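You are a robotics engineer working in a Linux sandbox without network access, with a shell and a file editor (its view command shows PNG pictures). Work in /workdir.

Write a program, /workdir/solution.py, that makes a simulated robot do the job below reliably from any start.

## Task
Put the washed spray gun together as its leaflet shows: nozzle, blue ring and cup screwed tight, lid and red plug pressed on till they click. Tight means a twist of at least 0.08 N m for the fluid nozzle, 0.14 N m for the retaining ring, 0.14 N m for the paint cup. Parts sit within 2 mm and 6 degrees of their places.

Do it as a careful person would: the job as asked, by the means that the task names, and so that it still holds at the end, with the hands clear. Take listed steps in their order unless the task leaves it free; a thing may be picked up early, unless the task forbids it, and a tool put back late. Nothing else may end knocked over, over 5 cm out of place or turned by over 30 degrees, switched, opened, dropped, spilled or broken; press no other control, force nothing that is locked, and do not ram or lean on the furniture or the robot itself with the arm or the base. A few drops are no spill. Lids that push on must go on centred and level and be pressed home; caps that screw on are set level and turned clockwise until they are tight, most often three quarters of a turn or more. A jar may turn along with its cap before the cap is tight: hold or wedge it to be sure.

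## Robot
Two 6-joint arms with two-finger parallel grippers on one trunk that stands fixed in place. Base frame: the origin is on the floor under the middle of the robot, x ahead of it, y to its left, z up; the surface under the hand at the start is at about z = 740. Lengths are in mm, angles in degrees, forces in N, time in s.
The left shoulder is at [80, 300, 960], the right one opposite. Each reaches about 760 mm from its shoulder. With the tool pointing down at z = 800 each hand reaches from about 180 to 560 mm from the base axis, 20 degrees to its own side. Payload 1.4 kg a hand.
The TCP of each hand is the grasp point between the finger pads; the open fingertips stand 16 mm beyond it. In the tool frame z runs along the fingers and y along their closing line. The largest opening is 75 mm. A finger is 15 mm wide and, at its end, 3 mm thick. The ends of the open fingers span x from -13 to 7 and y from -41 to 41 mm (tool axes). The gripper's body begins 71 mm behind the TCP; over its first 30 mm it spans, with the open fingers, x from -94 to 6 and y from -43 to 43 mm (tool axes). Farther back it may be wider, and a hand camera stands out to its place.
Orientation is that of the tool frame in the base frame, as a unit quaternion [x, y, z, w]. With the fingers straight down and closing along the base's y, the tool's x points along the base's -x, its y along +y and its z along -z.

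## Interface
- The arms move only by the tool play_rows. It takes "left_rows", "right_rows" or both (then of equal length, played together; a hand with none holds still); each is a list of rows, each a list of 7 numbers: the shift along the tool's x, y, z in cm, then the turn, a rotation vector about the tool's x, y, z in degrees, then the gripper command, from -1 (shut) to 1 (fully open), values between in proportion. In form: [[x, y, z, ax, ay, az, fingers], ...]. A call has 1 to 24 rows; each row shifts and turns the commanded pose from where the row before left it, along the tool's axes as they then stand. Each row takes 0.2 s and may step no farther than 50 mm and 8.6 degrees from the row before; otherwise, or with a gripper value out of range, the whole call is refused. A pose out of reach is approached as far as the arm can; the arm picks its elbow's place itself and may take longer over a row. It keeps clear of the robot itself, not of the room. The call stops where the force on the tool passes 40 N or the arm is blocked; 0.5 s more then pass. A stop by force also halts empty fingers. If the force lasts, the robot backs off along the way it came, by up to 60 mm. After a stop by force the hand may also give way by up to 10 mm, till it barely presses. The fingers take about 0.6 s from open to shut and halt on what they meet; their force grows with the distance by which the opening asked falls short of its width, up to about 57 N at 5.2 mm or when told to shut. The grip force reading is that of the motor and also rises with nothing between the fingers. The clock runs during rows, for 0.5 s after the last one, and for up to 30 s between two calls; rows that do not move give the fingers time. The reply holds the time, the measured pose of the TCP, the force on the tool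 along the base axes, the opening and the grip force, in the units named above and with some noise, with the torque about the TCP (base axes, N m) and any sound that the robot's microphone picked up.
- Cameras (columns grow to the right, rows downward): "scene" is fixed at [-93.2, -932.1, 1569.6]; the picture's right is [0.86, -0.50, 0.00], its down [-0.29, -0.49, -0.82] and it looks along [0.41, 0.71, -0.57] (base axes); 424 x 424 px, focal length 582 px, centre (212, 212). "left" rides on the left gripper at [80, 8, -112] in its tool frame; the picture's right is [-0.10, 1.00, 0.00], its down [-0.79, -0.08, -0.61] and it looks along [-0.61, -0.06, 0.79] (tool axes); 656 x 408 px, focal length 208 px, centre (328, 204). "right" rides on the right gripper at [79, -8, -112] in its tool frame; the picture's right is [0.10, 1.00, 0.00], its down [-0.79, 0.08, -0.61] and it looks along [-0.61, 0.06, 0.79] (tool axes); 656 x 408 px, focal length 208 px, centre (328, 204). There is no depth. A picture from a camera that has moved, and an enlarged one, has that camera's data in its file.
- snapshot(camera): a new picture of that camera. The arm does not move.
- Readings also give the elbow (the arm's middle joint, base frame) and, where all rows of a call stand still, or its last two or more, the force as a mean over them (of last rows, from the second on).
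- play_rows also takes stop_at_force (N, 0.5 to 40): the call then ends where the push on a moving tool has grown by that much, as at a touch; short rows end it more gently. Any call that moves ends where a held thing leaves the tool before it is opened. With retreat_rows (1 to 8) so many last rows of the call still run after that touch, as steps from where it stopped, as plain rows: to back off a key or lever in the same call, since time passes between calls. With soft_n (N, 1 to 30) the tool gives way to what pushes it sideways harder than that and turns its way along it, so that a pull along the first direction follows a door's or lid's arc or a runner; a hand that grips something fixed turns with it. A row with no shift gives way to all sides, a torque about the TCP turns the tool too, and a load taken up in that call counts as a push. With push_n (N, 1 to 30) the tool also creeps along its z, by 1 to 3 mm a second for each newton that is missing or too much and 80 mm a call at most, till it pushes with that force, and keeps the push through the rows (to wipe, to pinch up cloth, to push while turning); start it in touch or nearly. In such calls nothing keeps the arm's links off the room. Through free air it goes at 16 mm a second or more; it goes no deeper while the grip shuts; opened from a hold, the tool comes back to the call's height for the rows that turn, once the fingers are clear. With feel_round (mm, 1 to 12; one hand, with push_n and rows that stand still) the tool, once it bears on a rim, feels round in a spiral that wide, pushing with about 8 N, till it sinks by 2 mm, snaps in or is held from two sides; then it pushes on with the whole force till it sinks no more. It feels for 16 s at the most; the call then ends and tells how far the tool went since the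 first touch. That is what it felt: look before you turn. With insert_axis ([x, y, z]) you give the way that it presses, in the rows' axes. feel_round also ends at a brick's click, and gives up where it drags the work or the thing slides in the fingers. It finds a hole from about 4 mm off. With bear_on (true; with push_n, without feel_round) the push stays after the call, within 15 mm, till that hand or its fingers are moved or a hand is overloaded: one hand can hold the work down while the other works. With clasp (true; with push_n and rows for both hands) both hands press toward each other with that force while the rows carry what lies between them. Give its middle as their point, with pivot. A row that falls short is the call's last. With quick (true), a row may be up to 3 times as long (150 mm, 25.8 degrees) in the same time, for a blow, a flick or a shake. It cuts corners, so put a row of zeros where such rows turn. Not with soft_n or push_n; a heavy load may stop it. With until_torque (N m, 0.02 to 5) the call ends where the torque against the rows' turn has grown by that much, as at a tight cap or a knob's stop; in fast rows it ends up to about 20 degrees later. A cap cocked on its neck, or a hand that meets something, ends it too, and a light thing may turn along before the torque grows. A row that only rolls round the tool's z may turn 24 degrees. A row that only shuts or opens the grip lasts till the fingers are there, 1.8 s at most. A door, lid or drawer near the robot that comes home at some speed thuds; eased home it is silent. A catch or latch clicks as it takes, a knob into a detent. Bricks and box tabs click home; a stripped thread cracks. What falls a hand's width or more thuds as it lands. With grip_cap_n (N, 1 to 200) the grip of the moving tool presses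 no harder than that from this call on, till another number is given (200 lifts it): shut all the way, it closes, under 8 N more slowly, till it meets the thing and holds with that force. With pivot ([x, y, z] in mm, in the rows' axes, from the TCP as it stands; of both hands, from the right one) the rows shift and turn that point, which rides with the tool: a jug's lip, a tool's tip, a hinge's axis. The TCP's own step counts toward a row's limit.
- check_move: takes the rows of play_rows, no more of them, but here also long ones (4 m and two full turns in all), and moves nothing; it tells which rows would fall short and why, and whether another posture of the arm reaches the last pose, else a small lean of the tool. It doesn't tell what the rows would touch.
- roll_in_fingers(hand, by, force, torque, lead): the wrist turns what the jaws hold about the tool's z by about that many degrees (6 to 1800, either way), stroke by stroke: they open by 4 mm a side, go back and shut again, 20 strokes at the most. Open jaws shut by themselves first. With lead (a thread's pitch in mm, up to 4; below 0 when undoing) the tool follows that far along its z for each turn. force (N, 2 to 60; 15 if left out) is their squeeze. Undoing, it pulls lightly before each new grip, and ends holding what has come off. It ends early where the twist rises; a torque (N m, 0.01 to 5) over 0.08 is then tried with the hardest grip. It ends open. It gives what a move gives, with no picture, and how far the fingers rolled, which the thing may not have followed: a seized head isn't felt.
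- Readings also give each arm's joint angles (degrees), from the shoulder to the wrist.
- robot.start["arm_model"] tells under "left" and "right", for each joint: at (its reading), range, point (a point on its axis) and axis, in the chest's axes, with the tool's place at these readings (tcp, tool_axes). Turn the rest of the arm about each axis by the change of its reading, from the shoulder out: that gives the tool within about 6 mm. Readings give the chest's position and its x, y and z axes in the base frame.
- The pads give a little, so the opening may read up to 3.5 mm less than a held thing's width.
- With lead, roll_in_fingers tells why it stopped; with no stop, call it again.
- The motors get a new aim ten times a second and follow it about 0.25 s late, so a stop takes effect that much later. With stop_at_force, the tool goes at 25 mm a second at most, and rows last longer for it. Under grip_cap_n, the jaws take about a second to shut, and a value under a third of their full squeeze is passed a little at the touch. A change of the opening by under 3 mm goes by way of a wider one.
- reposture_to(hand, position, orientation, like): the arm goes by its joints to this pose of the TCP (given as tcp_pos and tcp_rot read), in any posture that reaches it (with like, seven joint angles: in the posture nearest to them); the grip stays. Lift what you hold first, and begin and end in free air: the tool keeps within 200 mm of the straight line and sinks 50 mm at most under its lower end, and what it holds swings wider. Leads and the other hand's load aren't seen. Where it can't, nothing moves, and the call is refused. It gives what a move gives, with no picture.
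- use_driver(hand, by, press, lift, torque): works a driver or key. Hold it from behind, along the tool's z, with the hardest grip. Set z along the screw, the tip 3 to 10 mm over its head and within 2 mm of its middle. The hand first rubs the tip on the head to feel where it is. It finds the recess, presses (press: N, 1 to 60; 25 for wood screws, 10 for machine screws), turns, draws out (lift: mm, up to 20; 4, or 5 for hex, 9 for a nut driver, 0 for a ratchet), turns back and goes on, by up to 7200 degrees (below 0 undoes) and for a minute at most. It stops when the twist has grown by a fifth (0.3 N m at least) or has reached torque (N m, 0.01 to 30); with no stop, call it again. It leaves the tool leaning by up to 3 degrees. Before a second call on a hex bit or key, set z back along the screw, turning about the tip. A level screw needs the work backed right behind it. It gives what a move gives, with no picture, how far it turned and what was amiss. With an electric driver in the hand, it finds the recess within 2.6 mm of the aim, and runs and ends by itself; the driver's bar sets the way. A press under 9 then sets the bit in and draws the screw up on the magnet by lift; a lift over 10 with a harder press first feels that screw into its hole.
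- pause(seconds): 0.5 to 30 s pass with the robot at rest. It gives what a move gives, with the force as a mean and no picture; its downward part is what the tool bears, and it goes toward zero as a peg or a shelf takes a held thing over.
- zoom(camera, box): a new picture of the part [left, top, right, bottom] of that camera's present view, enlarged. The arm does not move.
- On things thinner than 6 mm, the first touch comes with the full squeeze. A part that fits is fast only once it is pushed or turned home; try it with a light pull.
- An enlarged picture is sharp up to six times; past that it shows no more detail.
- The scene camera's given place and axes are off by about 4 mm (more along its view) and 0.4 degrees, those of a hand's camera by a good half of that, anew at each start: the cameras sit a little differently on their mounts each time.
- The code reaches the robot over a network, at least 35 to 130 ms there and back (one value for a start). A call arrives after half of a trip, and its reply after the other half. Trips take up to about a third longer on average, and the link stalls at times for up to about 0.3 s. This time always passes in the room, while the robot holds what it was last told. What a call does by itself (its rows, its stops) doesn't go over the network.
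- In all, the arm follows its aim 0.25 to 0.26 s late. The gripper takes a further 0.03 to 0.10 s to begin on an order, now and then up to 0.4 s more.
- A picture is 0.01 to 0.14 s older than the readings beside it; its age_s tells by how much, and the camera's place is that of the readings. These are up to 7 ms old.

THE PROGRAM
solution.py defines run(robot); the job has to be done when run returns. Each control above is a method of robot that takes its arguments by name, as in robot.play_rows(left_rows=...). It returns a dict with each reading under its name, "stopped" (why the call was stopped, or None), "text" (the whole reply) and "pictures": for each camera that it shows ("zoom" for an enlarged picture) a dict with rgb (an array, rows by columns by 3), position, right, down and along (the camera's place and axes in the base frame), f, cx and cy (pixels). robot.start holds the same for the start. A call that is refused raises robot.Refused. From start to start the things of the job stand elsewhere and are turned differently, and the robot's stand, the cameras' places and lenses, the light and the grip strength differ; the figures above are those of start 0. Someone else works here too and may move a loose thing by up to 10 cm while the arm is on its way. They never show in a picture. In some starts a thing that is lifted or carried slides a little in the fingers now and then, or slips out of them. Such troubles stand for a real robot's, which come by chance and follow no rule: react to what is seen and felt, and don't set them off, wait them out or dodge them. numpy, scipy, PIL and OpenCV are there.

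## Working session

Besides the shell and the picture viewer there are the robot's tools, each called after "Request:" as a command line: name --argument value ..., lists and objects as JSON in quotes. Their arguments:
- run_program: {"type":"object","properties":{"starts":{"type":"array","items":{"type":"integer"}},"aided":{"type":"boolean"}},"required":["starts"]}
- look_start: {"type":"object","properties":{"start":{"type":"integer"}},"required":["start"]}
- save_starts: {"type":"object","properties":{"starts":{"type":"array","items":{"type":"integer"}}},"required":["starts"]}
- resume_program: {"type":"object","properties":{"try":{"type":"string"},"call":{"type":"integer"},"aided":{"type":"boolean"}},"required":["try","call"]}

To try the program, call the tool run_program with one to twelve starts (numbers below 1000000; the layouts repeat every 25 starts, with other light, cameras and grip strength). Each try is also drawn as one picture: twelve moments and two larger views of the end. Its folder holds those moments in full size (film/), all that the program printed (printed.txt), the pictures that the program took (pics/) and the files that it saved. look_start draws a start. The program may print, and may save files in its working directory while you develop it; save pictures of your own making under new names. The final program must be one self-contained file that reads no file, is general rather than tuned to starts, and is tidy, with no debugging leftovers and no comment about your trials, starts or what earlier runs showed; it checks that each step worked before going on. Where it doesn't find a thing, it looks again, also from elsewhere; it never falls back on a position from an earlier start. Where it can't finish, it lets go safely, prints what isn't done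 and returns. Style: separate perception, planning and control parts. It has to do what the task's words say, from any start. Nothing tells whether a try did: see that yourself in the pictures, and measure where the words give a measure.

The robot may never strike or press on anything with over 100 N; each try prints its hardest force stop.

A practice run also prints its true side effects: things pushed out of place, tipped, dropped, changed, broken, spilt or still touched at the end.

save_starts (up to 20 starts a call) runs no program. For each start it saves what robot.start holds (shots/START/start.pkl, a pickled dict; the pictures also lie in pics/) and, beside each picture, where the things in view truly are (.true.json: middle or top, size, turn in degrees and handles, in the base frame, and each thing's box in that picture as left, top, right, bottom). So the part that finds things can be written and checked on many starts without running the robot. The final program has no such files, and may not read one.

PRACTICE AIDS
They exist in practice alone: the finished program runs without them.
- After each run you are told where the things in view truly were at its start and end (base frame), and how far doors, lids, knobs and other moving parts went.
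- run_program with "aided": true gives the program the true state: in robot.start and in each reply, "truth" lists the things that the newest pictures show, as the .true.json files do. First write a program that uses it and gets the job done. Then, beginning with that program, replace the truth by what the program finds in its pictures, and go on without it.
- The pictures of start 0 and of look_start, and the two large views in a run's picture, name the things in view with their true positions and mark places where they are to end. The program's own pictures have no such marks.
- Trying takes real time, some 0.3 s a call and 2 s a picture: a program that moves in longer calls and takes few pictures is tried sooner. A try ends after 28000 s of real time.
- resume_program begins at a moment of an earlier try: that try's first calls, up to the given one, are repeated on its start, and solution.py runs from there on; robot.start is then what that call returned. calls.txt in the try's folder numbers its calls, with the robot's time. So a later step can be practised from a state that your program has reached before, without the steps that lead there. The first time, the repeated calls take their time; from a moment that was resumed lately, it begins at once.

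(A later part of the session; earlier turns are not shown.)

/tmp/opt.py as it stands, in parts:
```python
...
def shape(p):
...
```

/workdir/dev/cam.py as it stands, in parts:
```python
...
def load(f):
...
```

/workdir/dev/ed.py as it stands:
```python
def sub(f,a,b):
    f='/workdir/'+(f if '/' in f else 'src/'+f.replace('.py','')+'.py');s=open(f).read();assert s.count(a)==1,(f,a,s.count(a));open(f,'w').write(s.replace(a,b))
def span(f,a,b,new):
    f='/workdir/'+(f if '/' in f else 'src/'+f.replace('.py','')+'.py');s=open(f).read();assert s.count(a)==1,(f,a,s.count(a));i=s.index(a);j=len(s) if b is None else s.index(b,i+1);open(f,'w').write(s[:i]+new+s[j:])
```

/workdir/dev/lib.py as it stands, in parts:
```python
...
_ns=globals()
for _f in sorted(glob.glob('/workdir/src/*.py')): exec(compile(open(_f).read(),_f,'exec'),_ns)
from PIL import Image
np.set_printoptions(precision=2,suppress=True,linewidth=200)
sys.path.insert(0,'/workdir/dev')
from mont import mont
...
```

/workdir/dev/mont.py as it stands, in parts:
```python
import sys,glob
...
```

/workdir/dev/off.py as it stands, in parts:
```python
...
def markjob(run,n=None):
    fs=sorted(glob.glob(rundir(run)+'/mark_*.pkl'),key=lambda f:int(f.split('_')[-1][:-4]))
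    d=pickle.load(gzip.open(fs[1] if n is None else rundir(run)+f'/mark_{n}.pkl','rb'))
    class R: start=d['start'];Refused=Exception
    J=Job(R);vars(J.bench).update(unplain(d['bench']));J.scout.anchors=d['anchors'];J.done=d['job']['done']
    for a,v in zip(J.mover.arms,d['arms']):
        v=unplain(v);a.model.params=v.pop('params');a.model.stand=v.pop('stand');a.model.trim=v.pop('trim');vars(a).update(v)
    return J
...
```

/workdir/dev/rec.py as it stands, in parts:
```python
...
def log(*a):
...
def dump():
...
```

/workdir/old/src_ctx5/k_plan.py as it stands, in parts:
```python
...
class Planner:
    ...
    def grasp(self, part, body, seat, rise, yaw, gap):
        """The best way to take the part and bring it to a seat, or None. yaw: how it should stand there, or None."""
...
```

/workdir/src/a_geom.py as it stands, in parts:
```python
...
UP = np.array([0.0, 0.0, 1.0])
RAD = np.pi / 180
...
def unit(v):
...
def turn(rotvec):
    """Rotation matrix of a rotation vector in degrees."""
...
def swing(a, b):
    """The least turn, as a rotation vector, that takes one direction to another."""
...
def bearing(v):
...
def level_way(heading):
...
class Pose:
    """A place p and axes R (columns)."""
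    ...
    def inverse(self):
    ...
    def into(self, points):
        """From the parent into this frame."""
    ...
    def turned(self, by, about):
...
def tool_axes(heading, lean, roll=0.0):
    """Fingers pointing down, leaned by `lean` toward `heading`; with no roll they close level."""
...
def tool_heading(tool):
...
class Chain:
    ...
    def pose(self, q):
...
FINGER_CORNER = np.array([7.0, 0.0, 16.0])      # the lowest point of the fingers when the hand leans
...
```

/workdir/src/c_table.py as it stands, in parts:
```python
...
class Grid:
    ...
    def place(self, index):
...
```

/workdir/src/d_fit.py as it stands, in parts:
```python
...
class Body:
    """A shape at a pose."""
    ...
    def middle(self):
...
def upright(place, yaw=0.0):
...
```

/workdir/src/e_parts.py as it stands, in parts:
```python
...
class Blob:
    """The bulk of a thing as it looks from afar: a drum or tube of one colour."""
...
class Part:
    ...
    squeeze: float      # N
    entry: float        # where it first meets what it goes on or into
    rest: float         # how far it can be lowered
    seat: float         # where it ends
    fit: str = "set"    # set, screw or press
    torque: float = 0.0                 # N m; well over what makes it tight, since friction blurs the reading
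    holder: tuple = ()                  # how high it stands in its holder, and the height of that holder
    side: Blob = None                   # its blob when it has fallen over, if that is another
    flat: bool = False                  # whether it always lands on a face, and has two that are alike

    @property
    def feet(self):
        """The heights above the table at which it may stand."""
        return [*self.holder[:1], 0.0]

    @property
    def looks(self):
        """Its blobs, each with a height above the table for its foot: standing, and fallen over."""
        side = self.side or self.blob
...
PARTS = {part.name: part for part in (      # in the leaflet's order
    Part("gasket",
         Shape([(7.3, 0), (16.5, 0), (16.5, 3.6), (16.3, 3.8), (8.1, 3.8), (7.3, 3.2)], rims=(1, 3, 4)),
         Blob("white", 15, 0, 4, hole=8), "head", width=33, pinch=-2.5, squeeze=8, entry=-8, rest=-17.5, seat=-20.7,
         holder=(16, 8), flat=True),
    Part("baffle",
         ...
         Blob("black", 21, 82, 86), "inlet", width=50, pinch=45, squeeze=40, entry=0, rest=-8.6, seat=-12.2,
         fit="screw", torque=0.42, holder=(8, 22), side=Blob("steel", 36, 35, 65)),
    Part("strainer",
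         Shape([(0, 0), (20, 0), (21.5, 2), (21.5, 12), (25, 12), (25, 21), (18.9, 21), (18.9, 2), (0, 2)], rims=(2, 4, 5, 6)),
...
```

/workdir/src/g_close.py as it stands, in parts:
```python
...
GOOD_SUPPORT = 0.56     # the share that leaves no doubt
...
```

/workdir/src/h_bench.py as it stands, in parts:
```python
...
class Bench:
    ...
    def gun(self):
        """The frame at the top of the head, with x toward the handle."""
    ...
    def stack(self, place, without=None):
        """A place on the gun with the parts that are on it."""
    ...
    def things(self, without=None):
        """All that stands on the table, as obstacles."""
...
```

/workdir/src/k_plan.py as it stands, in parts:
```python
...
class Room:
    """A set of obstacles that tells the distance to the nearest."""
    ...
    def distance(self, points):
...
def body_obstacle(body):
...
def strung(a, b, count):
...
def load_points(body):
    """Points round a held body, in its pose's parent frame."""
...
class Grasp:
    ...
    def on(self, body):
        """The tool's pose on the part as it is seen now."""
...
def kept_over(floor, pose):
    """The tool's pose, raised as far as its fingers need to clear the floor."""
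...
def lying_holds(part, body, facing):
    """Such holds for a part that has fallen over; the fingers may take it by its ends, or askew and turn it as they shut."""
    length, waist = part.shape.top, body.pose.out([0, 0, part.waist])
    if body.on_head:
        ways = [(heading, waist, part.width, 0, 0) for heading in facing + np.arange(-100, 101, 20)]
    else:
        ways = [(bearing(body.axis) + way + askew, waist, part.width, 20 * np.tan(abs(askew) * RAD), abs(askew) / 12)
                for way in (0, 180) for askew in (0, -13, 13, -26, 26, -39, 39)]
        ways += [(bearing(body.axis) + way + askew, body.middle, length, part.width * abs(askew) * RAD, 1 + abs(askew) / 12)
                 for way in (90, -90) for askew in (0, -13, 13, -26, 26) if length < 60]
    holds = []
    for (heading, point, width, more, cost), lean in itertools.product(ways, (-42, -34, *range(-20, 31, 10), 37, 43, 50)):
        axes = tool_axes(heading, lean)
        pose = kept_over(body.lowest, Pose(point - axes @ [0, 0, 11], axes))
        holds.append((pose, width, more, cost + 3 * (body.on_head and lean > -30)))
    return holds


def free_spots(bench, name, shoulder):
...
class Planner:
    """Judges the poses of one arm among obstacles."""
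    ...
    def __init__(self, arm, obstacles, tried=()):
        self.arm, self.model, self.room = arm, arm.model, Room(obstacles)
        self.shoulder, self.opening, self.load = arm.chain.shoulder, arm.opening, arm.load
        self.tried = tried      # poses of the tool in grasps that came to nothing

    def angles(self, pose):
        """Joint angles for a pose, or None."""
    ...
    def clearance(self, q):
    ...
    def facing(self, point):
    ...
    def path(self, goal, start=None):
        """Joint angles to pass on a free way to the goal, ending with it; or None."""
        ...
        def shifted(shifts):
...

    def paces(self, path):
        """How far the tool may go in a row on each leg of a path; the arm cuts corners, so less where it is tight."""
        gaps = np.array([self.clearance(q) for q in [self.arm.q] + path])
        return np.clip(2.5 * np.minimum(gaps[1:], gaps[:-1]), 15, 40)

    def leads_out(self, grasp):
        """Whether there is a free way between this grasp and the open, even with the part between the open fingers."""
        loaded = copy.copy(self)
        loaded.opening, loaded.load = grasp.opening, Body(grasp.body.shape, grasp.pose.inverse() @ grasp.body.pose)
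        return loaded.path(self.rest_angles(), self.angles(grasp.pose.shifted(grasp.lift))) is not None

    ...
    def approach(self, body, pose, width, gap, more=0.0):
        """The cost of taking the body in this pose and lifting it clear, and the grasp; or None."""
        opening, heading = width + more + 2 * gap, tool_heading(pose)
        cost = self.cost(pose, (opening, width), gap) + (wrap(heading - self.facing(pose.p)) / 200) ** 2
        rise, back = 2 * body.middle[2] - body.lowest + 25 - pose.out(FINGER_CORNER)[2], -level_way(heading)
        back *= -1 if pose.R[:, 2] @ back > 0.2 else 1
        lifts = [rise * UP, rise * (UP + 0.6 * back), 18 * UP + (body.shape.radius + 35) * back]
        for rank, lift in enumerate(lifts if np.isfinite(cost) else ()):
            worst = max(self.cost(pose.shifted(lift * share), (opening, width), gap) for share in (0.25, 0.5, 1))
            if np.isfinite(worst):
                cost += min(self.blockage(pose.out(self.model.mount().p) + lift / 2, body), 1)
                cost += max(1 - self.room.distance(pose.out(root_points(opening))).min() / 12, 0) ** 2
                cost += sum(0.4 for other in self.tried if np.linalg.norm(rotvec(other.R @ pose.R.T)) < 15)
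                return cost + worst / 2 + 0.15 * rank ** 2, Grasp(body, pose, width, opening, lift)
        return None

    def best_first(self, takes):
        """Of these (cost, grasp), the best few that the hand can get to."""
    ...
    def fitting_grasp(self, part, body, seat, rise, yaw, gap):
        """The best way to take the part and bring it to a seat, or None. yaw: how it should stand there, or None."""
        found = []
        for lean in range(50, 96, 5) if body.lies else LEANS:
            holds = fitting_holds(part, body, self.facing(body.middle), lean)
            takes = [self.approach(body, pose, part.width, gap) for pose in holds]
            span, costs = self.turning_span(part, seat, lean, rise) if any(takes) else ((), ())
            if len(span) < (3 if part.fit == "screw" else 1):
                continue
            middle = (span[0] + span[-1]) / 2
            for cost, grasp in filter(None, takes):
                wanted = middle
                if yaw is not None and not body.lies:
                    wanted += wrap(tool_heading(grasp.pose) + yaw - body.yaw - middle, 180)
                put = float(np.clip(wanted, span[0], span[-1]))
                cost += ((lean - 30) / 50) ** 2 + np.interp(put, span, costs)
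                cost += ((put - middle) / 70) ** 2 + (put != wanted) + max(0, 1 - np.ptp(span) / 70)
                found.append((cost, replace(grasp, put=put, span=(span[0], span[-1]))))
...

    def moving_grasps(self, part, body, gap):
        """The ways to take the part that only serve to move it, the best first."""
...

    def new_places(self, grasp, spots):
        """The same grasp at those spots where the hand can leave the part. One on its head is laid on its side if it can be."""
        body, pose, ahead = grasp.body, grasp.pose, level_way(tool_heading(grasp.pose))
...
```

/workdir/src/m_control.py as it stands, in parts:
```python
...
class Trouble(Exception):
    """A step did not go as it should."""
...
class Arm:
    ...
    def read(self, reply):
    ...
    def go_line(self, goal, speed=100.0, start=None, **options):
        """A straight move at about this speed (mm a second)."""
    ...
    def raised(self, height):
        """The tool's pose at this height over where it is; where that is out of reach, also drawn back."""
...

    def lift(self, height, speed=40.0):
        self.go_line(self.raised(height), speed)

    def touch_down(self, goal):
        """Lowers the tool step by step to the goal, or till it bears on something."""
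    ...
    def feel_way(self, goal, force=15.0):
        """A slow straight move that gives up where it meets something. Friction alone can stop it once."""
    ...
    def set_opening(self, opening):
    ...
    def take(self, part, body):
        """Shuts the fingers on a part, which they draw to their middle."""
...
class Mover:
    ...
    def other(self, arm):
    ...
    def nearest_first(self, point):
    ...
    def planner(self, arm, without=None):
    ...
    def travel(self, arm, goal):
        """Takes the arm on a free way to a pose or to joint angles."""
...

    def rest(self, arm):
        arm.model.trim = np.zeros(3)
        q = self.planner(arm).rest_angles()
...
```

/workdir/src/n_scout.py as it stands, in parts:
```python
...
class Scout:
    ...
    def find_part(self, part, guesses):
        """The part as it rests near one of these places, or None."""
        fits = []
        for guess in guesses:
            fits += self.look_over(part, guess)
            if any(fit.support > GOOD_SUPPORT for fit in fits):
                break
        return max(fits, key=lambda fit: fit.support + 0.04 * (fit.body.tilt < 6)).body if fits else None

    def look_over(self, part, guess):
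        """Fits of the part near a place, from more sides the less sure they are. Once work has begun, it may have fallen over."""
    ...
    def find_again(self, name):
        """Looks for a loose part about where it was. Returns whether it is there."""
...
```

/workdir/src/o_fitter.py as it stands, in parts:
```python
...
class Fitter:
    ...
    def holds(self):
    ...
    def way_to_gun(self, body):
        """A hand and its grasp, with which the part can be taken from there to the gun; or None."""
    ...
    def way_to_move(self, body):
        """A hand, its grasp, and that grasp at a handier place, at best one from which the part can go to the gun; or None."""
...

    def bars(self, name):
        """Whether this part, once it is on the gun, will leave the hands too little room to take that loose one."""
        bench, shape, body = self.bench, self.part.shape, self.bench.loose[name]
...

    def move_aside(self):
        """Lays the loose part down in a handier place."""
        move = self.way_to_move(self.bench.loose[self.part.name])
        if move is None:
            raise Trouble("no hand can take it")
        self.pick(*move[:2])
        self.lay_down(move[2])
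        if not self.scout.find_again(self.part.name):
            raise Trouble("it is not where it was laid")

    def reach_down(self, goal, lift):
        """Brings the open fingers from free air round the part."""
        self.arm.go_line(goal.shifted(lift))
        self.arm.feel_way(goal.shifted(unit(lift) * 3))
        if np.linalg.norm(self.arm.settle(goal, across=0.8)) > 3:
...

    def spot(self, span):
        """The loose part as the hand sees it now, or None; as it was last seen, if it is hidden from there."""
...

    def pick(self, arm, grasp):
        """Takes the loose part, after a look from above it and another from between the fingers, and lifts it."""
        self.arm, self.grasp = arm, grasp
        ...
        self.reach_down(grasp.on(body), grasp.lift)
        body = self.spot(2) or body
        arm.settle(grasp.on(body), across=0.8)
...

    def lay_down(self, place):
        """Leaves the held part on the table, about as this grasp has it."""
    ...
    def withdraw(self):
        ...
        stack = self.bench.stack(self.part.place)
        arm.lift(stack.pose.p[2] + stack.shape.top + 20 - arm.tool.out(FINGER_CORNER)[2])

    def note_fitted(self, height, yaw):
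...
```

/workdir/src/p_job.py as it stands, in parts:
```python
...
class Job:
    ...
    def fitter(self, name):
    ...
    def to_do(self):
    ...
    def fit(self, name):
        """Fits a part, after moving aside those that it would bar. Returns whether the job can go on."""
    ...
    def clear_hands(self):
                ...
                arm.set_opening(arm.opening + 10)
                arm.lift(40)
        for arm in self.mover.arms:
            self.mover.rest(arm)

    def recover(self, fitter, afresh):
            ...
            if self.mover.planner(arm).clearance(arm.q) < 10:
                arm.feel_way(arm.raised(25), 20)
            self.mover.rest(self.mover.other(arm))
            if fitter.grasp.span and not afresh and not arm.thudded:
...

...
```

```bash
cd /workdir && python3 - <<'E'
import sys;sys.path.insert(0,'/workdir/dev')
from ed import *
sub('k_plan','''    def paces(self, path):
''','''    def way_out(self, above):
        """Where the tool can go from a tight place: to this pose above it or, if something is over the hand, slantwise."""
        def room(goal):
            postures = [self.angles(tool.shifted(share * (goal.p - tool.p))) for share in (0.25, 0.5, 0.75, 1)]
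            return min(-np.inf if q is None else self.clearance(q) for q in postures)
        tool = self.arm.tool
        if not -np.inf < room(above) < min(self.clearance(self.arm.q) - 2, 0):
            return above
        return max([above] + [tool.shifted(15 * UP + 30 * level_way(way)) for way in range(0, 360, 45)], key=room)

    def paces(self, path):
''')
sub('m_control','''    def rest(self, arm):
''','''    def back_off(self, arm, height):
        """Takes a hand gently out of a tight place."""
        arm.feel_way(self.planner(arm).way_out(arm.raised(height)), 20)

    def rest(self, arm):
''')
sub('p_job','''                arm.feel_way(arm.raised(25), 20)
''','''                self.mover.back_off(arm, 25)
''')
sub('p_job','''                arm.lift(40)
''','''                self.mover.back_off(arm, 40)
''')
sub('o_fitter','''        arm.lift(40)
''','''        self.mover.back_off(arm, 40)
''')
sub('o_fitter','''        arm.lift(stack.pose.p[2] + stack.shape.top + 20 - arm.tool.out(FINGER_CORNER)[2])
''','''        arm.go_line(arm.raised(stack.pose.p[2] + stack.shape.top + 20 - arm.tool.out(FINGER_CORNER)[2]), 40)
''')
sub('m_control','''    def lift(self, height, speed=40.0):
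        self.go_line(self.raised(height), speed)

''','')
sub('n_scout','''        fits = []
        for guess in guesses:
            fits += self.look_over(part, guess)
            if any(fit.support > GOOD_SUPPORT for fit in fits):
                break
        return max(fits, key=lambda fit: fit.support + 0.04 * (fit.body.tilt < 6)).body if fits else None
''','''        found = []
        for rank, guess in enumerate(guesses):
            found += [(fit.support + 0.04 * (fit.body.tilt < 6) - 0.015 * rank, fit) for fit in self.look_over(part, guess)]
            if any(fit.support > GOOD_SUPPORT for _, fit in found):
                break
        return max(found, key=lambda pair: pair[0])[1].body if found else None
''')
sub('n_scout','''        """The part as it rests near one of these places, or None."""''','''        """The part as it rests near one of these places, of which the first are the likeliest; or None."""''')
E
grep -n "\.lift(" dev/*.py src/*.py | grep -v "grasp\.lift\|place\.lift" | head
cat > dev/tregr.py <<'E'
import sys,os,glob,pickle,gzip
src=sys.argv[1]
s=open('/workdir/dev/lib.py').read().replace('/workdir/src/',src+'/')
import types;lib=types.ModuleType('lib');sys.modules['lib']=lib;sys.path.insert(0,'/workdir/dev');exec(s,vars(lib))
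from off import *
out={}
for run in sorted(glob.glob('/workdir/runs/05[45]_*')):
    key=os.path.basename(run).replace('start','')
    ms=sorted(int(f.split('_')[-1][:-4]) for f in glob.glob(run+'/mark_*.pkl'))
    for m in ms:
        J=markjob(key,m);name=J.to_do[0]
        if name not in J.bench.loose: continue
        F=J.fitter(name);t=time.time();r=F.way_to_gun(J.bench.loose[name])
        g=r and r[1]
        print(key,m,name,r and (r[0].hand,round(tool_heading(g.pose)),round(np.degrees(np.arctan2(g.pose.R[:,2]@level_way(tool_heading(g.pose)),-g.pose.R[2,2]))),round(g.opening),tuple(g.lift.round().astype(int).tolist()),round(g.put)),flush=True)
E
(timeout 570 python3 dev/tregr.py /workdir/src > /tmp/new.txt 2>&1 & timeout 570 python3 dev/tregr.py /workdir/old/src_ctx10a > /tmp/old.txt 2>&1; wait); wc -l /tmp/new.txt /tmp/old.txt; diff /tmp/old.txt /tmp/new.txt | head -60
```

```text
dev/xdrop.py:17:    a.set_opening(F.part.width+10);a.play([],rest=8);a.lift(30);J.mover.rest(a);a.robot.snapshot(camera='scene');t=true_of(J,name)
dev/xtip.py:14:    J.mover.travel(a,q);b.unknown.append(Body(held.shape,upright([*a.held.middle[:2],b.table])));a.set_opening(F.part.width+20);a.play([],rest=8);a.lift(40);a.picture();log('TIPPED',name,heading+dh,ang,tr(name))
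  159 /tmp/new.txt
  161 /tmp/old.txt
  320 total
26c26
< 054_125 438 filter ('right', -92, 25, 24, (0, 0, 36), 21)
---
> 054_125 438 filter ('right', 38, 5, 24, (0, 0, 36), -9)
46c46
< 054_127 461 filter ('right', 38, 5, 24, (0, 0, 36), -4)
---
> 054_127 461 filter ('right', 38, 5, 24, (0, 0, 36), -9)
66c66
< 054_129 475 filter ('right', -92, 25, 24, (0, 0, 36), 21)
---
> 054_129 475 filter ('right', 38, 5, 24, (0, 0, 36), -9)
126c126
< 055_131 453 filter ('right', -92, 25, 24, (0, 0, 36), 21)
---
> 055_131 453 filter ('right', 38, 5, 24, (0, 0, 36), -9)
146c146
< 055_133 491 filter ('right', 38, 5, 24, (0, 0, 36), -4)
---
> 055_133 491 filter ('right', 38, 5, 24, (0, 0, 36), -9)
160,161d159
< 055_134 675 plug ('right', 8, 30, 26, (0, 0, 35), 21)
< 055_135 79 gasket ('left', -22, 35, 45, (0, 0, 31), -41)
```

```bash
cd /workdir && cat > dev/tcover.py <<'E'
import sys;sys.path.insert(0,'/workdir/dev')
from off import *
seed=int(sys.argv[1]);rng=np.random.default_rng(seed);T0=time.time()
runs=sorted(glob.glob('/workdir/runs/05[45]_*'))
def resting(name,p,h,t,table):
    b=Body(PARTS[name].shape,upright(np.zeros(3),rng.uniform(0,360)))
    b=b.turned(swing(UP,np.sin(t*RAD)*level_way(h)+np.cos(t*RAD)*UP+1e-6))
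    return b.shifted([p[0]-b.middle[0],p[1]-b.middle[1],table-b.lowest])
TILT={'nozzle':(90,124),'air cap':(93,),'ring':(90,),'filter':(90,),'cup':(90,),'strainer':(78,),'lid':(),'plug':(90,)}
cases=[]
while time.time()-T0<float(sys.argv[2]):
    run=runs[rng.integers(len(runs))];key=os.path.basename(run).replace('start','')
    ms=sorted(int(f.split('_')[-1][:-4]) for f in glob.glob(run+'/mark_*.pkl'));m=ms[rng.integers(len(ms))]
    J=markjob(key,m);name=J.to_do[0];b=J.bench
    if name not in b.loose or '141' in key: continue
    F=J.fitter(name);o=b.loose.pop(name).middle;room=Room(b.things());part=F.part
    for _ in range(50):
        p=o+rng.uniform(0.1,1.0)*(F.seat-o)+rng.normal(0,35,3);u=rng.random()
        t=0 if part.flat or u<0.3 else (179.9 if (u>0.9 or not TILT[name]) and name in('ring','cup','strainer','lid','plug') else rng.choice(TILT[name] or (0,)))
        body=resting(name,p,rng.uniform(0,360),t,b.table)
        ang=np.radians(np.arange(0,360,20));pts=body.pose.out([(r*np.cos(a),r*np.sin(a),z) for r,z in body.shape.profile for a in ang])
        gap=room.distance(pts).min()
        if gap>0: break
    else: continue
    b.loose[name]=body;t0=time.time()
    r='gun' if F.way_to_gun(body) else 'move' if F.way_to_move(body) else 'NONE'
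    print(key,m,name,body.middle.round(),'gun',b.gun.into(body.middle)[:2].round(),'t',round(t),'h',round(bearing(body.axis)),'gap',round(gap),r,round(time.time()-t0),flush=True)
    if r=='NONE': cases.append((key,m,name,body.pose.p,body.pose.R));pickle.dump(cases,open(f'/workdir/cache/none{seed}.pkl','wb'))
E
(python3 dev/tcover.py 1 500 > /tmp/c1.txt 2>&1 & python3 dev/tcover.py 2 500 > /tmp/c2.txt 2>&1; wait); cat /tmp/c1.txt /tmp/c2.txt | awk '{print $(NF-1)}' | sort | uniq -c; grep -h NONE /tmp/c1.txt /tmp/c2.txt
```

```text
     27 NONE
     80 gun
     63 move
054_168 481 filter [ 485. -293.  742.] gun [-135.  -14.] t 90 h -62 gap 0 NONE 9
054_123 665 plug [ 481. -166.  742.] gun [-107.  -10.] t 90 h -179 gap 34 NONE 8
055_131 280 air cap [ 469. -101.  752.] gun [-41.  -3.] t 93 h 122 gap 1 NONE 8
054_126 283 air cap [536. -18. 753.] gun [ 42. -65.] t 0 h 45 gap 7 NONE 31
055_134 81 gasket [498.  72. 738.] gun [132. -30.] t 0 h 45 gap 3 NONE 29
054_127 620 strainer [ 512. -141.  746.] gun [-82. -43.] t 0 h 45 gap 26 NONE 32
055_215 701 strainer [ 474. -258.  759.] gun [-98.  -5.] t 78 h -39 gap 29 NONE 9
054_130 203 nozzle [ 478. -109.  744.] gun [-50.  -6.] t 124 h -38 gap 5 NONE 8
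055_136 814 plug [ 490. -155.  742.] gun [-95. -20.] t 90 h -19 gap 38 NONE 9
055_215 77 gasket [503. -25. 736.] gun [135. -34.] t 0 h 45 gap 7 NONE 28
054_165 175 nozzle [ 484. -163.  745.] gun [ -2. -15.] t 0 h 45 gap 0 NONE 25
054_140 676 plug [ 559. -295.  741.] gun [-133.  -90.] t 90 h -84 gap 3 NONE 10
055_215 738 lid [ 490. -221.  745.] gun [-61. -21.] t 180 h 104 gap 0 NONE 4
054_129 698 plug [ 496. -148.  741.] gun [-87. -26.] t 90 h 124 gap 45 NONE 8
054_126 503 cup [ 513. -121.  760.] gun [-62. -42.] t 90 h -68 gap 8 NONE 12
055_137 866 plug [ 480. -167.  742.] gun [-110.  -11.] t 90 h 159 gap 30 NONE 9
055_142 533 filter [ 482. -140.  740.] gun [-79. -14.] t 90 h -7 gap 41 NONE 9
054_128 731 plug [ 473. -126.  742.] gun [-66.  -9.] t 90 h 118 gap 23 NONE 9
055_132 745 plug [ 497. -171.  742.] gun [-113.  -27.] t 90 h 149 gap 26 NONE 8
055_131 688 plug [ 645. -244.  746.] gun [-184. -179.] t 180 h -32 gap 2 NONE 5
055_132 306 air cap [546.  -4. 751.] gun [ 55. -76.] t 93 h 114 gap 21 NONE 9
055_137 866 plug [ 511. -168.  744.] gun [-111.  -42.] t 0 h 45 gap 27 NONE 30
054_124 96 gasket [481.  77. 737.] gun [136. -15.] t 0 h 45 gap 1 NONE 27
055_132 745 plug [ 540. -143.  744.] gun [-85. -70.] t 0 h 45 gap 53 NONE 34
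054_128 501 filter [ 518. -199.  741.] gun [-139.  -54.] t 90 h 7 gap 3 NONE 9
055_215 497 filter [ 508. -275.  740.] gun [-115.  -39.] t 90 h 2 gap 6 NONE 9
054_130 764 plug [ 506. -180.  743.] gun [-120.  -35.] t 90 h -36 gap 15 NONE 9
```

```bash
cd /workdir && for r in runs/04[6-9]_* runs/05[0-3]_*; do if grep -q "SLIP PLAN" $r/log.txt 2>/dev/null; then echo $r dropped $(grep -c "EVENT dropped" $r/log.txt) gaveup $(grep "GAVE UP" $r/log.txt | sed 's/.*GAVE UP//' | tr '\n' ','); fi; done; python3 - <<'E'
import pickle,re,numpy as np
for r in ('034_start11','035_start10','041_start77','045_start45','052_start117','052_start118','055_start141'):
    try: D=pickle.load(open(f'/workdir/runs/{r}/log.pkl','rb'))['log']
    except Exception as e: print(r,e);continue
    for i,(n,k,o) in enumerate(D):
        if 'left the tool' in o.get('text',''):
            h='left' if 'left_rows' in k else 'right'
            j=max(x for x in range(i) if D[x][1].get('grip_cap_n',200)!=200)
            print(r,i+1,h,'grip at',j+1,D[j][2][h+'_tcp_pos'],D[j][2]['t'],'slip at',o[h+'_tcp_pos'],o['t'],o['stopped'][:20],len(k[h+'_rows']),'prev',[ (D[x][2].get(h+'_tcp_pos'),D[x][2].get('t')) for x in range(max(j+1,i-2),i)]);break
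E
for r in 045_start45 052_start117 052_start118; do awk '/TROUBLE.*slipped/{p=1} p' runs/$r/log.txt | grep -m2 -E "way_to_gun: \[|way_to_move" | cut -c1-150; done
```

```text
runs/047_start32 dropped 4 gaveup
runs/047_start33 dropped 2 gaveup
runs/047_start34 dropped 2 gaveup
runs/047_start35 dropped 1 gaveup
runs/053_start200 dropped 5 gaveup cup,
runs/053_start201 dropped 3 gaveup cup,
runs/053_start202 dropped 5 gaveup filter,
runs/053_start203 dropped 6 gaveup
runs/053_start204 dropped 7 gaveup strainer,
runs/053_start205 dropped 4 gaveup cup,
runs/053_start206 dropped 2 gaveup air cap, filter,
runs/053_start215 dropped 0 gaveup gasket, filter,
034_start11 190 left grip at 188 [433.4, 89.1, 762.5] 307.8 slip at [434.9, 88.4, 824.9] 312.4 stopped in row 6 (le 6 prev [([435.4, 89.5, 778.4], 309.6)]
035_start10 241 right grip at 238 [474.3, -57.6, 938.2] 398.1 slip at [472.8, -50.8, 937.6] 405.8 stopped in row 4 (ri 17 prev [([471.8, -48.8, 935.3], 403.1), ([471.1, -48.7, 933.7], 404.4)]
041_start77 508 left grip at 505 [607.5, 83.3, 762.7] 762.0 slip at [607.1, 83.9, 824.2] 767.2 stopped in row 1 (le 14 prev [([608.6, 83.4, 779.5], 764.1), ([608.1, 83.8, 823.1], 766.1)]
045_start45 204 left grip at 202 [406.0, 111.9, 753.3] 290.1 slip at [408.7, 112.4, 815.5] 294.1 stopped in row 6 (le 6 prev [([407.5, 111.4, 770.6], 291.7)]
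052_start117 396 left grip at 393 [615.5, 107.7, 769.0] 629.1 slip at [522.2, 28.3, 970.2] 635.5 stopped in row 8 (le 11 prev [([615.2, 108.1, 785.1], 630.7), ([615.8, 109.5, 829.7], 632.6)]
052_start118 686 right grip at 683 [350.5, -26.5, 772.8] 1172.6 slip at [398.4, -118.5, 949.4] 1178.8 stopped in row 8 (ri 12 prev [([350.8, -26.0, 789.3], 1174.2), ([351.3, -27.8, 822.3], 1175.8)]
055_start141 199 left grip at 196 [542.0, 206.0, 763.2] 298.4 slip at [486.6, -2.4, 953.7] 304.9 stopped in row 10 (l 11 prev [([543.5, 207.3, 779.8], 300.0), ([543.4, 208.1, 824.8], 301.8)]
 277  way_to_gun: [left Grasp(nozzle[335.58   7.14 748.9 ] y-85.2 t126.0 take -128 lean -36 open 31.0 lift [ 0.    0.   31.26] put -31 span [-81.  19.
 277  way_to_move: [left Grasp(nozzle[402.62  83.05 748.9 ] y-47.3 t126.0 take -90 lean 40 open 31.0 lift [ 0.    0.   37.58] put 0 span []) P[337.19 
 466  way_to_gun: [left Grasp(ring[592.34  74.31 735.12] y0.0 t0.0 take -43 lean 40 open 56.0 lift [ 0.  0. 45.] put -41 span [-81.  -1.])]
 607  way_to_gun: [right Grasp(filter[ 528.63 -234.94  746.45] y0.0 t0.0 take -2 lean 40 open 24.0 lift [ 0.  0. 39.] put 31 span [-29.  91.])]
 747  way_to_gun: [right Grasp(strainer[333.61 -45.52 735.43] y-0.0 t0.0 take 63 lean 30 open 62.0 lift [ 0.   0.  32.5] put 8 span [-62.  78.])]
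 784  way_to_gun: [right Grasp(lid[ 328.2  -305.33  734.96] y-0.0 t0.0 take -11 lean 30 open 69.0 lift [ 0.  0. 44.] put 8 span [-62.  78.])]
```

```bash
cd /workdir && for r in 200 201 205 202 204 206; do echo "== $r"; grep -E "EVENT|TROUBLE|way_to_move|spot_fallen: (cup|filter|strainer|air cap).*s0.[6-9]" runs/053_start$r/log.txt | grep -v "slipped out" | tail -14 | cut -c1-190; done; ls runs/053_start200 | grep mark | tr '\n' ' '
```

```text
== 200
 579  EVENT dropped ring [545.71 159.69 800.91] 
 806  EVENT dropped filter [ 521.6  -230.15  822.76] 
 872    spot_fallen: filter [ 503.92 -237.34  736.83] Fit(filter[ 499.88 -225.73  764.04] y33.6 t89.6 s0.73 n210.0) h-56 
 872  way_to_move: [right Grasp(filter[ 499.88 -225.73  764.04] y33.6 t89.6 take -43 lean 37 open 28.617363822511262 lift [ 0.    0.   36.04] put 0 span []) Grasp(filter[348.28 -43.89 742.76
 902  spot_fallen: filter [351.15 -30.18 736.83] Fit(filter[353.01 -45.58 745.16] y6.1 t94.5 s0.81 n194.0) h97 
 965  EVENT dropped cup [ 512.45 -223.77  901.97] 
1107  way_to_move: None
1107  !! TROUBLE cup no hand can take it
1193  way_to_move: None
1193  !! TROUBLE cup no hand can take it
1301    spot_fallen: cup [ 669.1  -151.39  736.83] Fit(cup[ 656.44 -154.92  741.82] y0.0 t27.0 s0.63 n361.0) h5 
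1301  way_to_move: None
1301  !! TROUBLE cup no hand can take it
1302 EVENT GAVE UP cup
== 201
 204  EVENT dropped nozzle [504.81 222.78 803.39] 
 280  way_to_move: [left Grasp(nozzle[470.5  224.17 748.46] y-114.9 t125.3 take 25 lean 0 open 31.0 lift [ 0.   0.  34.2] put 0 span []) Grasp(nozzle[354.97  37.67 748.46] y-82.6 t125.3 take
 464  EVENT dropped ring [601.62 232.1  806.55] 
 715  EVENT dropped cup [ 502.8  -209.77  906.81] 
 781    spot_fallen: cup [ 502.36 -150.06  734.48] Fit(cup[ 515.89 -185.19  759.93] y32.3 t90.1 s0.68 n424.5) h122 
 781  way_to_move: [right Grasp(cup[ 515.89 -185.19  759.93] y32.3 t90.1 take -58 lean -20 open 62.0 lift [ 0.    0.   52.35] put 0 span []) Grasp(cup[371.   -96.95 759.56] y29.7 t90.1 take 
 789  !! TROUBLE cup the cup is not where it was
 854    spot_fallen: cup [ 497.67 -146.2   734.48] Fit(cup[ 515.47 -186.1   760.33] y31.8 t90.5 s0.66 n441.5) h122 
 854  way_to_move: [right Grasp(cup[ 515.47 -186.1   760.33] y31.8 t90.5 take -71 lean -34 open 66.61736382251127 lift [ 0.    0.   50.64] put 0 span []) Grasp(cup[334.83 -50.3  760.21] y-15
 866  !! TROUBLE cup there is no free way
 867  !! TROUBLE cup there is no free way
 873 EVENT GAVE UP cup
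== 205
 847    spot_fallen: filter [355.24 -30.54 734.22] Fit(filter[344.49 -44.62 739.98] y-33.6 t88.7 s0.80 n204.5) h56 
 855  !! TROUBLE filter the fingers do not get round the filter
 921    spot_fallen: filter [354.83 -29.87 734.22] Fit(filter[345.04 -44.64 739.73] y-31.8 t87.5 s0.77 n206.5) h57 
 994  EVENT dropped cup [ 515.87 -239.83  904.74] 
1080    spot_fallen: cup [754.33 475.38 734.22] Fit(cup[787.18 479.25 833.47] y170.2 t144.5 s0.61 n405.0) h179 
1080  way_to_move: None
1080  !! TROUBLE cup no hand can take it
1145    spot_fallen: cup [ 700.19 -269.42  734.22] Fit(cup[ 715.26 -211.92  759.4 ] y4.8 t90.1 s0.73 n405.6666666666667) h-85 
1145  way_to_move: None
1145  !! TROUBLE cup no hand can take it
1216    spot_fallen: cup [ 699.73 -272.82  734.22] Fit(cup[ 716.17 -212.71  759.21] y4.6 t90.0 s0.76 n408.5) h-85 
1216  way_to_move: None
1216  !! TROUBLE cup no hand can take it
1217 EVENT GAVE UP cup
== 202
 299  EVENT dropped nozzle [521.61 255.05 807.96] 
 491  EVENT dropped air cap [525.81  86.37 854.93] 
 656  EVENT dropped ring [586.87  98.9  848.22] 
 876  EVENT dropped filter [ 531.91 -232.37  801.11] 
 944    spot_fallen: filter [ 490.36 -241.11  735.37] Fit(filter[ 498.17 -242.75  761.91] y-180.0 t150.8 s0.74 n211.0) h176 
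 944  way_to_move: None
 944  !! TROUBLE filter no hand can take it
1009    spot_fallen: filter [ 489.79 -241.28  735.37] Fit(filter[ 497.86 -242.67  762.09] y175.9 t151.1 s0.74 n209.0) h176 
1009  way_to_move: None
1009  !! TROUBLE filter no hand can take it
1074    spot_fallen: filter [ 490.66 -241.5   735.37] Fit(filter[ 497.76 -242.46  762.59] y161.0 t151.1 s0.75 n208.5) h176 
1074  way_to_move: None
1074  !! TROUBLE filter no hand can take it
1075 EVENT GAVE UP filter
== 204
1079  !! TROUBLE cup the cup is not where it was
1148    spot_fallen: cup [ 534.15 -319.38  734.19] Fit(cup[ 527.21 -288.6   742.93] y1.9 t6.0 s0.68 n552.0) h-60 
1168  EVENT dropped cup [ 516.28 -244.94  897.78] 
1233    spot_fallen: cup [ 432.73 -217.3   734.19] Fit(cup[ 474.03 -237.86  759.57] y57.0 t89.8 s0.70 n410.5) h147 
1233  way_to_move: [left Grasp(cup[ 474.03 -237.86  759.57] y57.0 t89.8 take -20 lean 50 open 66.61736382251127 lift [ 0.    0.   58.59] put 0 span []) Grasp(cup[330.08  -7.54 759.09] y-28.3
1276  spot_fallen: cup [350.76  29.34 734.19] Fit(cup[340.3   -9.01 759.99] y-17.1 t90.5 s0.72 n434.5) h73 
1399  EVENT dropped strainer [ 410.74 -111.48  846.98] 
1466  way_to_move: None
1466  !! TROUBLE strainer no hand can take it
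1530  way_to_move: None
1530  !! TROUBLE strainer no hand can take it
1610  way_to_move: None
1610  !! TROUBLE strainer no hand can take it
1611 EVENT GAVE UP strainer
== 206
 393  EVENT dropped air cap [518.71  62.06 876.09] 
 466    spot_fallen: air cap [603.83 171.09 736.91] Fit(air cap[612.74 166.41 753.82] y-125.3 t97.5 s0.70 n402.0) h147 
 466  way_to_move: [left Grasp(air cap[612.74 166.41 753.82] y-125.3 t97.5 take -33 lean 37 open 40.6 lift [ 0.    0.   47.14] put 0 span []) Grasp(air cap[359.25  44.27 753.82] y-35.1 t97.5
 476   EVENT slip ['']
 548    spot_fallen: air cap [613.4  168.28 736.91] Fit(air cap[610.31 169.09 772.22] y-132.3 t178.1 s0.74 n357.0) h-13 
 548  way_to_move: [left Grasp(air cap[610.31 169.09 772.22] y-132.3 t178.1 take -13 lean 37 open 40.6 lift [ 0.    0.   34.79] put 0 span []) Grasp(air cap[349.59  30.38 761.28] y-161.9 t17
 561  !! TROUBLE air cap the fingers did not get the air cap
 633    spot_fallen: air cap [612.89 167.72 736.91] Fit(air cap[611.36 167.79 771.87] y47.8 t179.9 s0.64 n356.5) h16 
 633  way_to_move: [left Grasp(air cap[611.36 167.79 771.87] y47.8 t179.9 take 7 lean 37 open 40.6 lift [ 0.    0.   34.42] put 0 span []) Grasp(air cap[349.98  30.01 760.92] y-1.7 t179.9 ta
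 658  spot_fallen: air cap [353.13  27.83 736.91] Fit(air cap[353.78  26.17 771.98] y178.8 t179.8 s0.66 n333.0) h29 
 658  way_to_move: [left Grasp(air cap[353.78  26.17 771.98] y178.8 t179.8 take -143 lean -42 open 40.6 lift [ 0.    0.   25.28] put 0 span []) Grasp(air cap[337.45  41.69 753.41] y-133.0 t9
 662  !! TROUBLE air cap the air cap is not where it was
 663 EVENT GAVE UP air cap
 663 EVENT GAVE UP filter
mark_1108.pkl mark_1194.pkl mark_161.pkl mark_205.pkl mark_229.pkl mark_404.pkl mark_429.pkl mark_563.pkl mark_583.pkl mark_782.pkl mark_80.pkl mark_808.pkl mark_946.pkl mark_969.pkl 
```

```bash
cd /workdir && python3 - <<'E'
import sys;sys.path.insert(0,'/workdir/dev')
from ed import *
sub('e_parts','''    flat: bool = False                  # whether it always lands on a face, and has two that are alike
''','''    flat: bool = False                  # whether it always lands on a face, and has two that are alike
    neck: tuple = ()                    # the height and width of a place on it that stays off the table when it lies
''')
sub('e_parts','''holder=(8, 22), side=Blob("steel", 36, 35, 65)),''','''holder=(8, 22), side=Blob("steel", 36, 35, 65), neck=(5, 22)),''')
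sub('k_plan','''    for (heading, point, width, more, cost), lean in itertools.product(ways, (-42, -34, *range(-20, 31, 10), 37, 43, 50)):
        axes = tool_axes(heading, lean)
        pose = kept_over(body.lowest, Pose(point - axes @ [0, 0, 11], axes))
        holds.append((pose, width, more, cost + 3 * (body.on_head and lean > -30)))
    return holds

''','''    for (heading, point, width, more, cost), lean in itertools.product(ways, (-42, -34, *range(-20, 31, 10), 37, 43, 50, 57)):
        axes = tool_axes(heading, lean)
        pose = kept_over(body.lowest, Pose(point - axes @ [0, 0, 11], axes))
        holds.append((pose, width, more, cost + 3 * (body.on_head and lean > -30)))
    return holds + (neck_holds(part, body) if part.neck and not body.on_head else [])


def neck_holds(part, body):
    """Holds on the neck of a lying part, from its side and with the hand rolled, for when it lies across the arm's reach."""
    (height, width), holds = part.neck, []
    for way, lean, tip in itertools.product((0, 180), (-20, 0, 20), (-55, -40, 40, 55)):
        axes = turn(body.axis * tip) @ tool_axes(bearing(body.axis) + way, lean)
        holds.append((Pose(body.pose.out([0, 0, height]) - axes @ [0, 0, 10], axes), width, 0, 4))
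    return holds


def shoves(bench, name):
    """Ways to slide a loose part along the table, first those that leave it most in the open and within reach."""
    body, room = bench.loose[name], Room(bench.things(name))

    def openness(way):
        place = body.middle + way
        column = strung([*place[:2], bench.table + 5], [*place[:2], bench.table + 200], 12)
        return min(room.distance(column).min(), 70) - 0.5 * max(abs(place[0] - 450) - 130, 0)

    def is_clear(way):
        points = load_points(body) + 3 * UP
        return room.distance(strung(points, points + way, 7).reshape(-1, 3)).min() > min(room.distance(points).min() - 3, 0)
    ways = [level_way(heading) * far for heading in range(0, 360, 30) for far in (30, 60)]
    return sorted((way for way in ways if openness(way) > openness(0) - 2 and is_clear(way)), key=openness, reverse=True)


def shoving_poses(body, way, facing):
    """Poses of the tool with the tips of its shut fingers behind a part, each with a cost."""
    ahead, attitudes = unit(way), [(10, 0), (30, 0), (48, 0), *itertools.product((35, 48, 58), (-90, -55, 55, 90))]
    rear = ((load_points(body) - body.middle) @ ahead).min()
    for aside, (lean, roll), gap in itertools.product(range(-75, 76, 25), attitudes, (7, 13, 22)):
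        axes = tool_axes(facing + aside, lean, roll)
        pose = Pose(body.middle + (rear - gap) * ahead - axes @ [0, 0, 16] - body.shape.reach * UP, axes)
        yield kept_over(body.lowest + min(body.middle[2] - body.lowest - 2, 3), pose), gap / 10 + abs(roll) / 200

''')
sub('k_plan','''        lifts = [rise * UP, rise * (UP + 0.6 * back), 18 * UP + (body.shape.radius + 35) * back]
''','''        up = unit(np.cross(back, pose.R[:, 1]))
        up = up * np.sign(up[2]) if width and body.lies else UP
        lifts = [rise * up, rise * (up + 0.6 * back), 18 * up + (body.shape.radius + 35) * back]
''')
sub('k_plan','''        loaded.opening, loaded.load = grasp.opening, Body(grasp.body.shape, grasp.pose.inverse() @ grasp.body.pose)
''','''        loaded.opening = grasp.opening
        loaded.load = Body(grasp.body.shape, grasp.pose.inverse() @ grasp.body.pose) if grasp.width else None
''')
sub('k_plan','''    def new_places(self, grasp, spots):
''','''    def shoving_start(self, body, way):
        """The best way to set the shut fingers behind the part so that they can shove it that way, or None."""
        beside, takes = Planner(self.arm, self.obstacles + [body_obstacle(body)], self.tried), []
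        for pose, cost in shoving_poses(body, way, self.facing(body.middle)):
            if all(np.isfinite(self.cost(pose.shifted(way * share), 0, 3)) for share in (0.3, 0.6, 0.9, 1.15)):
                if take := beside.approach(body, pose, 0, 3, more=-6):
                    takes.append((take[0] + cost, take[1]))
        return next(beside.best_first(takes), None)

    def new_places(self, grasp, spots):
''')
sub('k_plan','''        self.arm, self.model, self.room = arm, arm.model, Room(obstacles)
''','''        self.arm, self.model, self.obstacles, self.room = arm, arm.model, obstacles, Room(obstacles)
''')
sub('o_fitter','''    def bars(self, name):
''','''    def way_to_shove(self, body):
        """A hand, where it sets its shut fingers, and the way that it shoves the part from there; or None."""
        for way, arm in itertools.product(shoves(self.bench, self.part.name), self.mover.nearest_first(body.middle)):
            if start := self.planner(arm).shoving_start(body, way):
                return arm, start, way
        return None

    def bars(self, name):
''')
span('o_fitter','''    def move_aside(self):
''','''    def reach_down(''','''    def move_aside(self):
        """Lays the loose part down in a handier place, or shoves it toward one if no hand can take it."""
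        body = self.bench.loose[self.part.name]
        if move := self.way_to_move(body):
            self.pick(*move[:2])
            self.lay_down(move[2])
        elif move := self.way_to_shove(body):
            self.shove(*move)
        else:
            raise Trouble("no hand can get at it")
        if not self.scout.find_again(self.part.name):
            raise Trouble("it is not where it was left")

''')
span('o_fitter','''    def pick(self, arm, grasp):
''','''        body = self.spot(2) or body''','''    def go_for(self, arm, grasp):
        """Brings the fingers to the loose part, after a look from above it. Returns the part as it was seen."""
        self.arm, self.grasp = arm, grasp
        self.tried.append(grasp.pose)
        self.mover.rest(self.mover.other(arm))
        arm.set_opening(grasp.opening)
        self.mover.travel(arm, grasp.pose.shifted(grasp.lift))
        body = self.spot(8)
        if body is None:
            raise Trouble(f"the {self.part.name} is not where it was")
        self.reach_down(grasp.on(body), grasp.lift)
        return body

    def shove(self, arm, start, way):
        """Slides the loose part along the table with the shut fingers, which then go back as they came."""
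        body = self.go_for(arm, start)
        behind = start.on(body)
        arm.feel_way(behind.shifted(1.15 * way))
        self.bench.loose[self.part.name] = body.shifted(way)
        arm.go_line(behind.shifted(UP), 40)
        arm.go_line(behind.shifted(start.lift), 40)

    def pick(self, arm, grasp):
        """Takes the loose part, after another look from between the fingers, and lifts it."""
        body = self.go_for(arm, grasp)
''')
E
sed -n '/def go_for/,/def lay_down/p' src/o_fitter.py
cat > dev/tnone.py <<'E'
import sys;sys.path.insert(0,'/workdir/dev')
from off import *
def sh(g): return (round(tool_heading(g.pose)),g.pose.R[:,2].round(2),round(np.degrees(np.arcsin(g.pose.R[2,1]))),round(g.opening),g.lift.round())
for key,m,name,p,R in pickle.load(open(f'/workdir/cache/none{sys.argv[1]}.pkl','rb')):
    J=markjob(key,m);b=J.bench;body=b.loose[name]=Body(PARTS[name].shape,Pose(p,R));F=J.fitter(name);t=time.time();s=f'{key} {name} {b.gun.into(body.middle)[:2].round()} t{body.tilt:.0f} '
    for n in range(3):
        r=F.way_to_shove(body)
        if not r: s+=f' NO SHOVE of {len(shoves(b,name))}';break
        body=b.loose[name]=body.shifted(r[2]);s+=f' {r[0].hand[0]} way {r[2][:2].round()} {sh(r[1])}'
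        if any(any(F.planner(a).moving_grasps(F.part,body,2.0)) for a in J.mover.arms): s+=' OK';break
    print(s,round(time.time()-t),flush=True)
E
(timeout 560 python3 dev/tnone.py 1 > /tmp/c1.txt 2>&1 & timeout 560 python3 dev/tnone.py 2 > /tmp/c2.txt 2>&1; wait); cat /tmp/c1.txt /tmp/c2.txt
```

```text
    def go_for(self, arm, grasp):
        """Brings the fingers to the loose part, after a look from above it. Returns the part as it was seen."""
        self.arm, self.grasp = arm, grasp
        self.tried.append(grasp.pose)
        self.mover.rest(self.mover.other(arm))
        arm.set_opening(grasp.opening)
        self.mover.travel(arm, grasp.pose.shifted(grasp.lift))
        body = self.spot(8)
        if body is None:
            raise Trouble(f"the {self.part.name} is not where it was")
        self.reach_down(grasp.on(body), grasp.lift)
        return body

    def shove(self, arm, start, way):
        """Slides the loose part along the table with the shut fingers, which then go back as they came."""
        body = self.go_for(arm, start)
        behind = start.on(body)
        arm.feel_way(behind.shifted(1.15 * way))
        self.bench.loose[self.part.name] = body.shifted(way)
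        arm.go_line(behind.shifted(UP), 40)
        arm.go_line(behind.shifted(start.lift), 40)

    def pick(self, arm, grasp):
        """Takes the loose part, after another look from between the fingers, and lifts it."""
        body = self.go_for(arm, grasp)
        body = self.spot(2) or body
        arm.settle(grasp.on(body), across=0.8)
        arm.take(replace(self.part, width=grasp.width), body)
        del self.bench.loose[self.part.name]
        self.origin = replace(grasp, pose=arm.tool)
        straight_up = in_holder(self.part, body, self.bench.table)
        arm.feel_way(arm.raised(16) if straight_up else arm.tool.shifted(16 * unit(grasp.lift) + UP))
        above = self.origin.pose.shifted(grasp.lift + UP * 16)
        if self.mover.planner(arm).clearance(arm.angles_for(above)) > 2:     # else it lay under something
            arm.go_line(above, 60)

    def lay_down(self, place):
054_168 filter [-135.  -14.] t90  r way [-52. -30.] (-43, array([ 0.74,  0.01, -0.67]), 37, 0, array([ 0.,  0., 32.])) OK 6
054_123 plug [-107.  -10.] t90  r way [-30. -52.] (49, array([-0.03,  0.74, -0.67]), 37, 0, array([ 0.,  0., 33.])) OK 6
055_131 air cap [-41.  -3.] t93  l way [ 52. -30.] (-109, array([ 0.8 , -0.28, -0.53]), 58, 0, array([ 0.,  0., 50.])) OK 7
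054_126 air cap [ 42. -65.] t0  l way [ 15. -26.] (6, array([ 0.08, -0.74, -0.67]), -48, 0, array([ 0.,  0., 53.])) OK 32
055_134 gasket [132. -30.] t0  NO SHOVE of 5 13
054_127 strainer [-82. -43.] t0  r way [52. 30.] (26, array([ 0.26,  0.7 , -0.67]), 37, 0, array([ 0.,  0., 41.])) OK 15
055_215 strainer [-98.  -5.] t78  r way [60.  0.] (-6, array([ 0.73,  0.43, -0.53]), 44, 0, array([ 0.,  0., 68.])) OK 10
054_130 nozzle [-50.  -6.] t124  r way [ 30. -52.] (87, array([ 0.55,  0.64, -0.53]), -44, 0, array([ -1., -21.,  35.])) r way [26. 15.] (-73, array([ 0.71,  0.22, -0.67]), 48, 0, array([ 0.,  0., 34.])) OK 21
055_136 plug [-95. -20.] t90  r way [60.  0.] (25, array([ 0.27,  0.69, -0.67]), 37, 0, array([ 0.,  0., 33.])) OK 5
055_215 gasket [135. -34.] t0  l way [15. 26.] (4, array([ 0.05, -0.85, -0.53]), -58, 0, array([ 0.,  0., 26.])) OK 14
054_165 nozzle [ -2. -15.] t0  NO SHOVE of 21 57
054_140 plug [-133.  -90.] t90  r way [-30.   0.] (26, array([ 0.16,  0.08, -0.98]), 0, 0, array([ 0.,  0., 35.])) NO SHOVE of 11 71
055_215 lid [-61. -21.] t180  r way [30.  0.] (-55, array([ 0.69,  0.49, -0.53]), 58, 0, array([ 0.,  0., 41.])) r way [30.  0.] (-105, array([ 0.82, -0.22, -0.53]), 58, 0, array([ 0.,  0., 41.])) OK 30
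054_129 plug [-87. -26.] t90  r way [52. 30.] (51, array([-0.06,  0.74, -0.67]), 37, 0, array([ 0.,  0., 33.])) OK 9
054_126 cup [-62. -42.] t90  r way [ 26. -15.] (112, array([ 0.79,  0.31, -0.53]), -58, 0, array([ 0.,  0., 69.])) OK 15
055_137 plug [-110.  -11.] t90  r way [-30. -52.] (49, array([-0.03,  0.74, -0.67]), 37, 0, array([ 0.,  0., 33.])) OK 6
055_142 filter [-79. -14.] t90  r way [30.  0.] (-66, array([ 0.74, -0.41, -0.53]), 44, 0, array([ 0.,  0., 32.])) r way [30.  0.] (4, array([-0.04,  0.57, -0.82]), 35, 0, array([ 0.,  0., 32.])) OK 24
054_128 plug [-66.  -9.] t90  r way [ 52. -30.] (-67, array([ 0.78,  0.33, -0.53]), 58, 0, array([ 0.,  0., 32.])) OK 9
055_132 plug [-113.  -27.] t90  r way [52. 30.] (23, array([ 0.3 ,  0.68, -0.67]), 37, 0, array([ 0.,  0., 33.])) OK 6
055_131 plug [-184. -179.] t180  r way [-30. -52.] (80, array([ 0.49,  0.29, -0.82]), -28, 0, array([ 0.,  0., 38.])) OK 4
055_132 air cap [ 55. -76.] t93  l way [ 15. -26.] (-33, array([ 0.08, -0.57, -0.82]), -28, 0, array([ 0.,  0., 52.])) OK 22
055_137 plug [-111.  -42.] t0  r way [52. 30.] (17, array([ 0.23,  0.53, -0.82]), 28, 0, array([ 0.,  0., 38.])) OK 13
054_124 gasket [136. -15.] t0  NO SHOVE of 6 15
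055_132 plug [-85. -70.] t0  r way [26. 15.] (24, array([ 0.28,  0.69, -0.67]), 37, 0, array([ 0.,  0., 38.])) OK 12
054_128 filter [-139.  -54.] t90  NO SHOVE of 14 43
055_215 filter [-115.  -39.] t90  NO SHOVE of 3 10
054_130 plug [-120.  -35.] t90  r way [52. 30.] (16, array([ 0.24,  0.52, -0.82]), 28, 0, array([ 0.,  0., 34.])) OK 6
```

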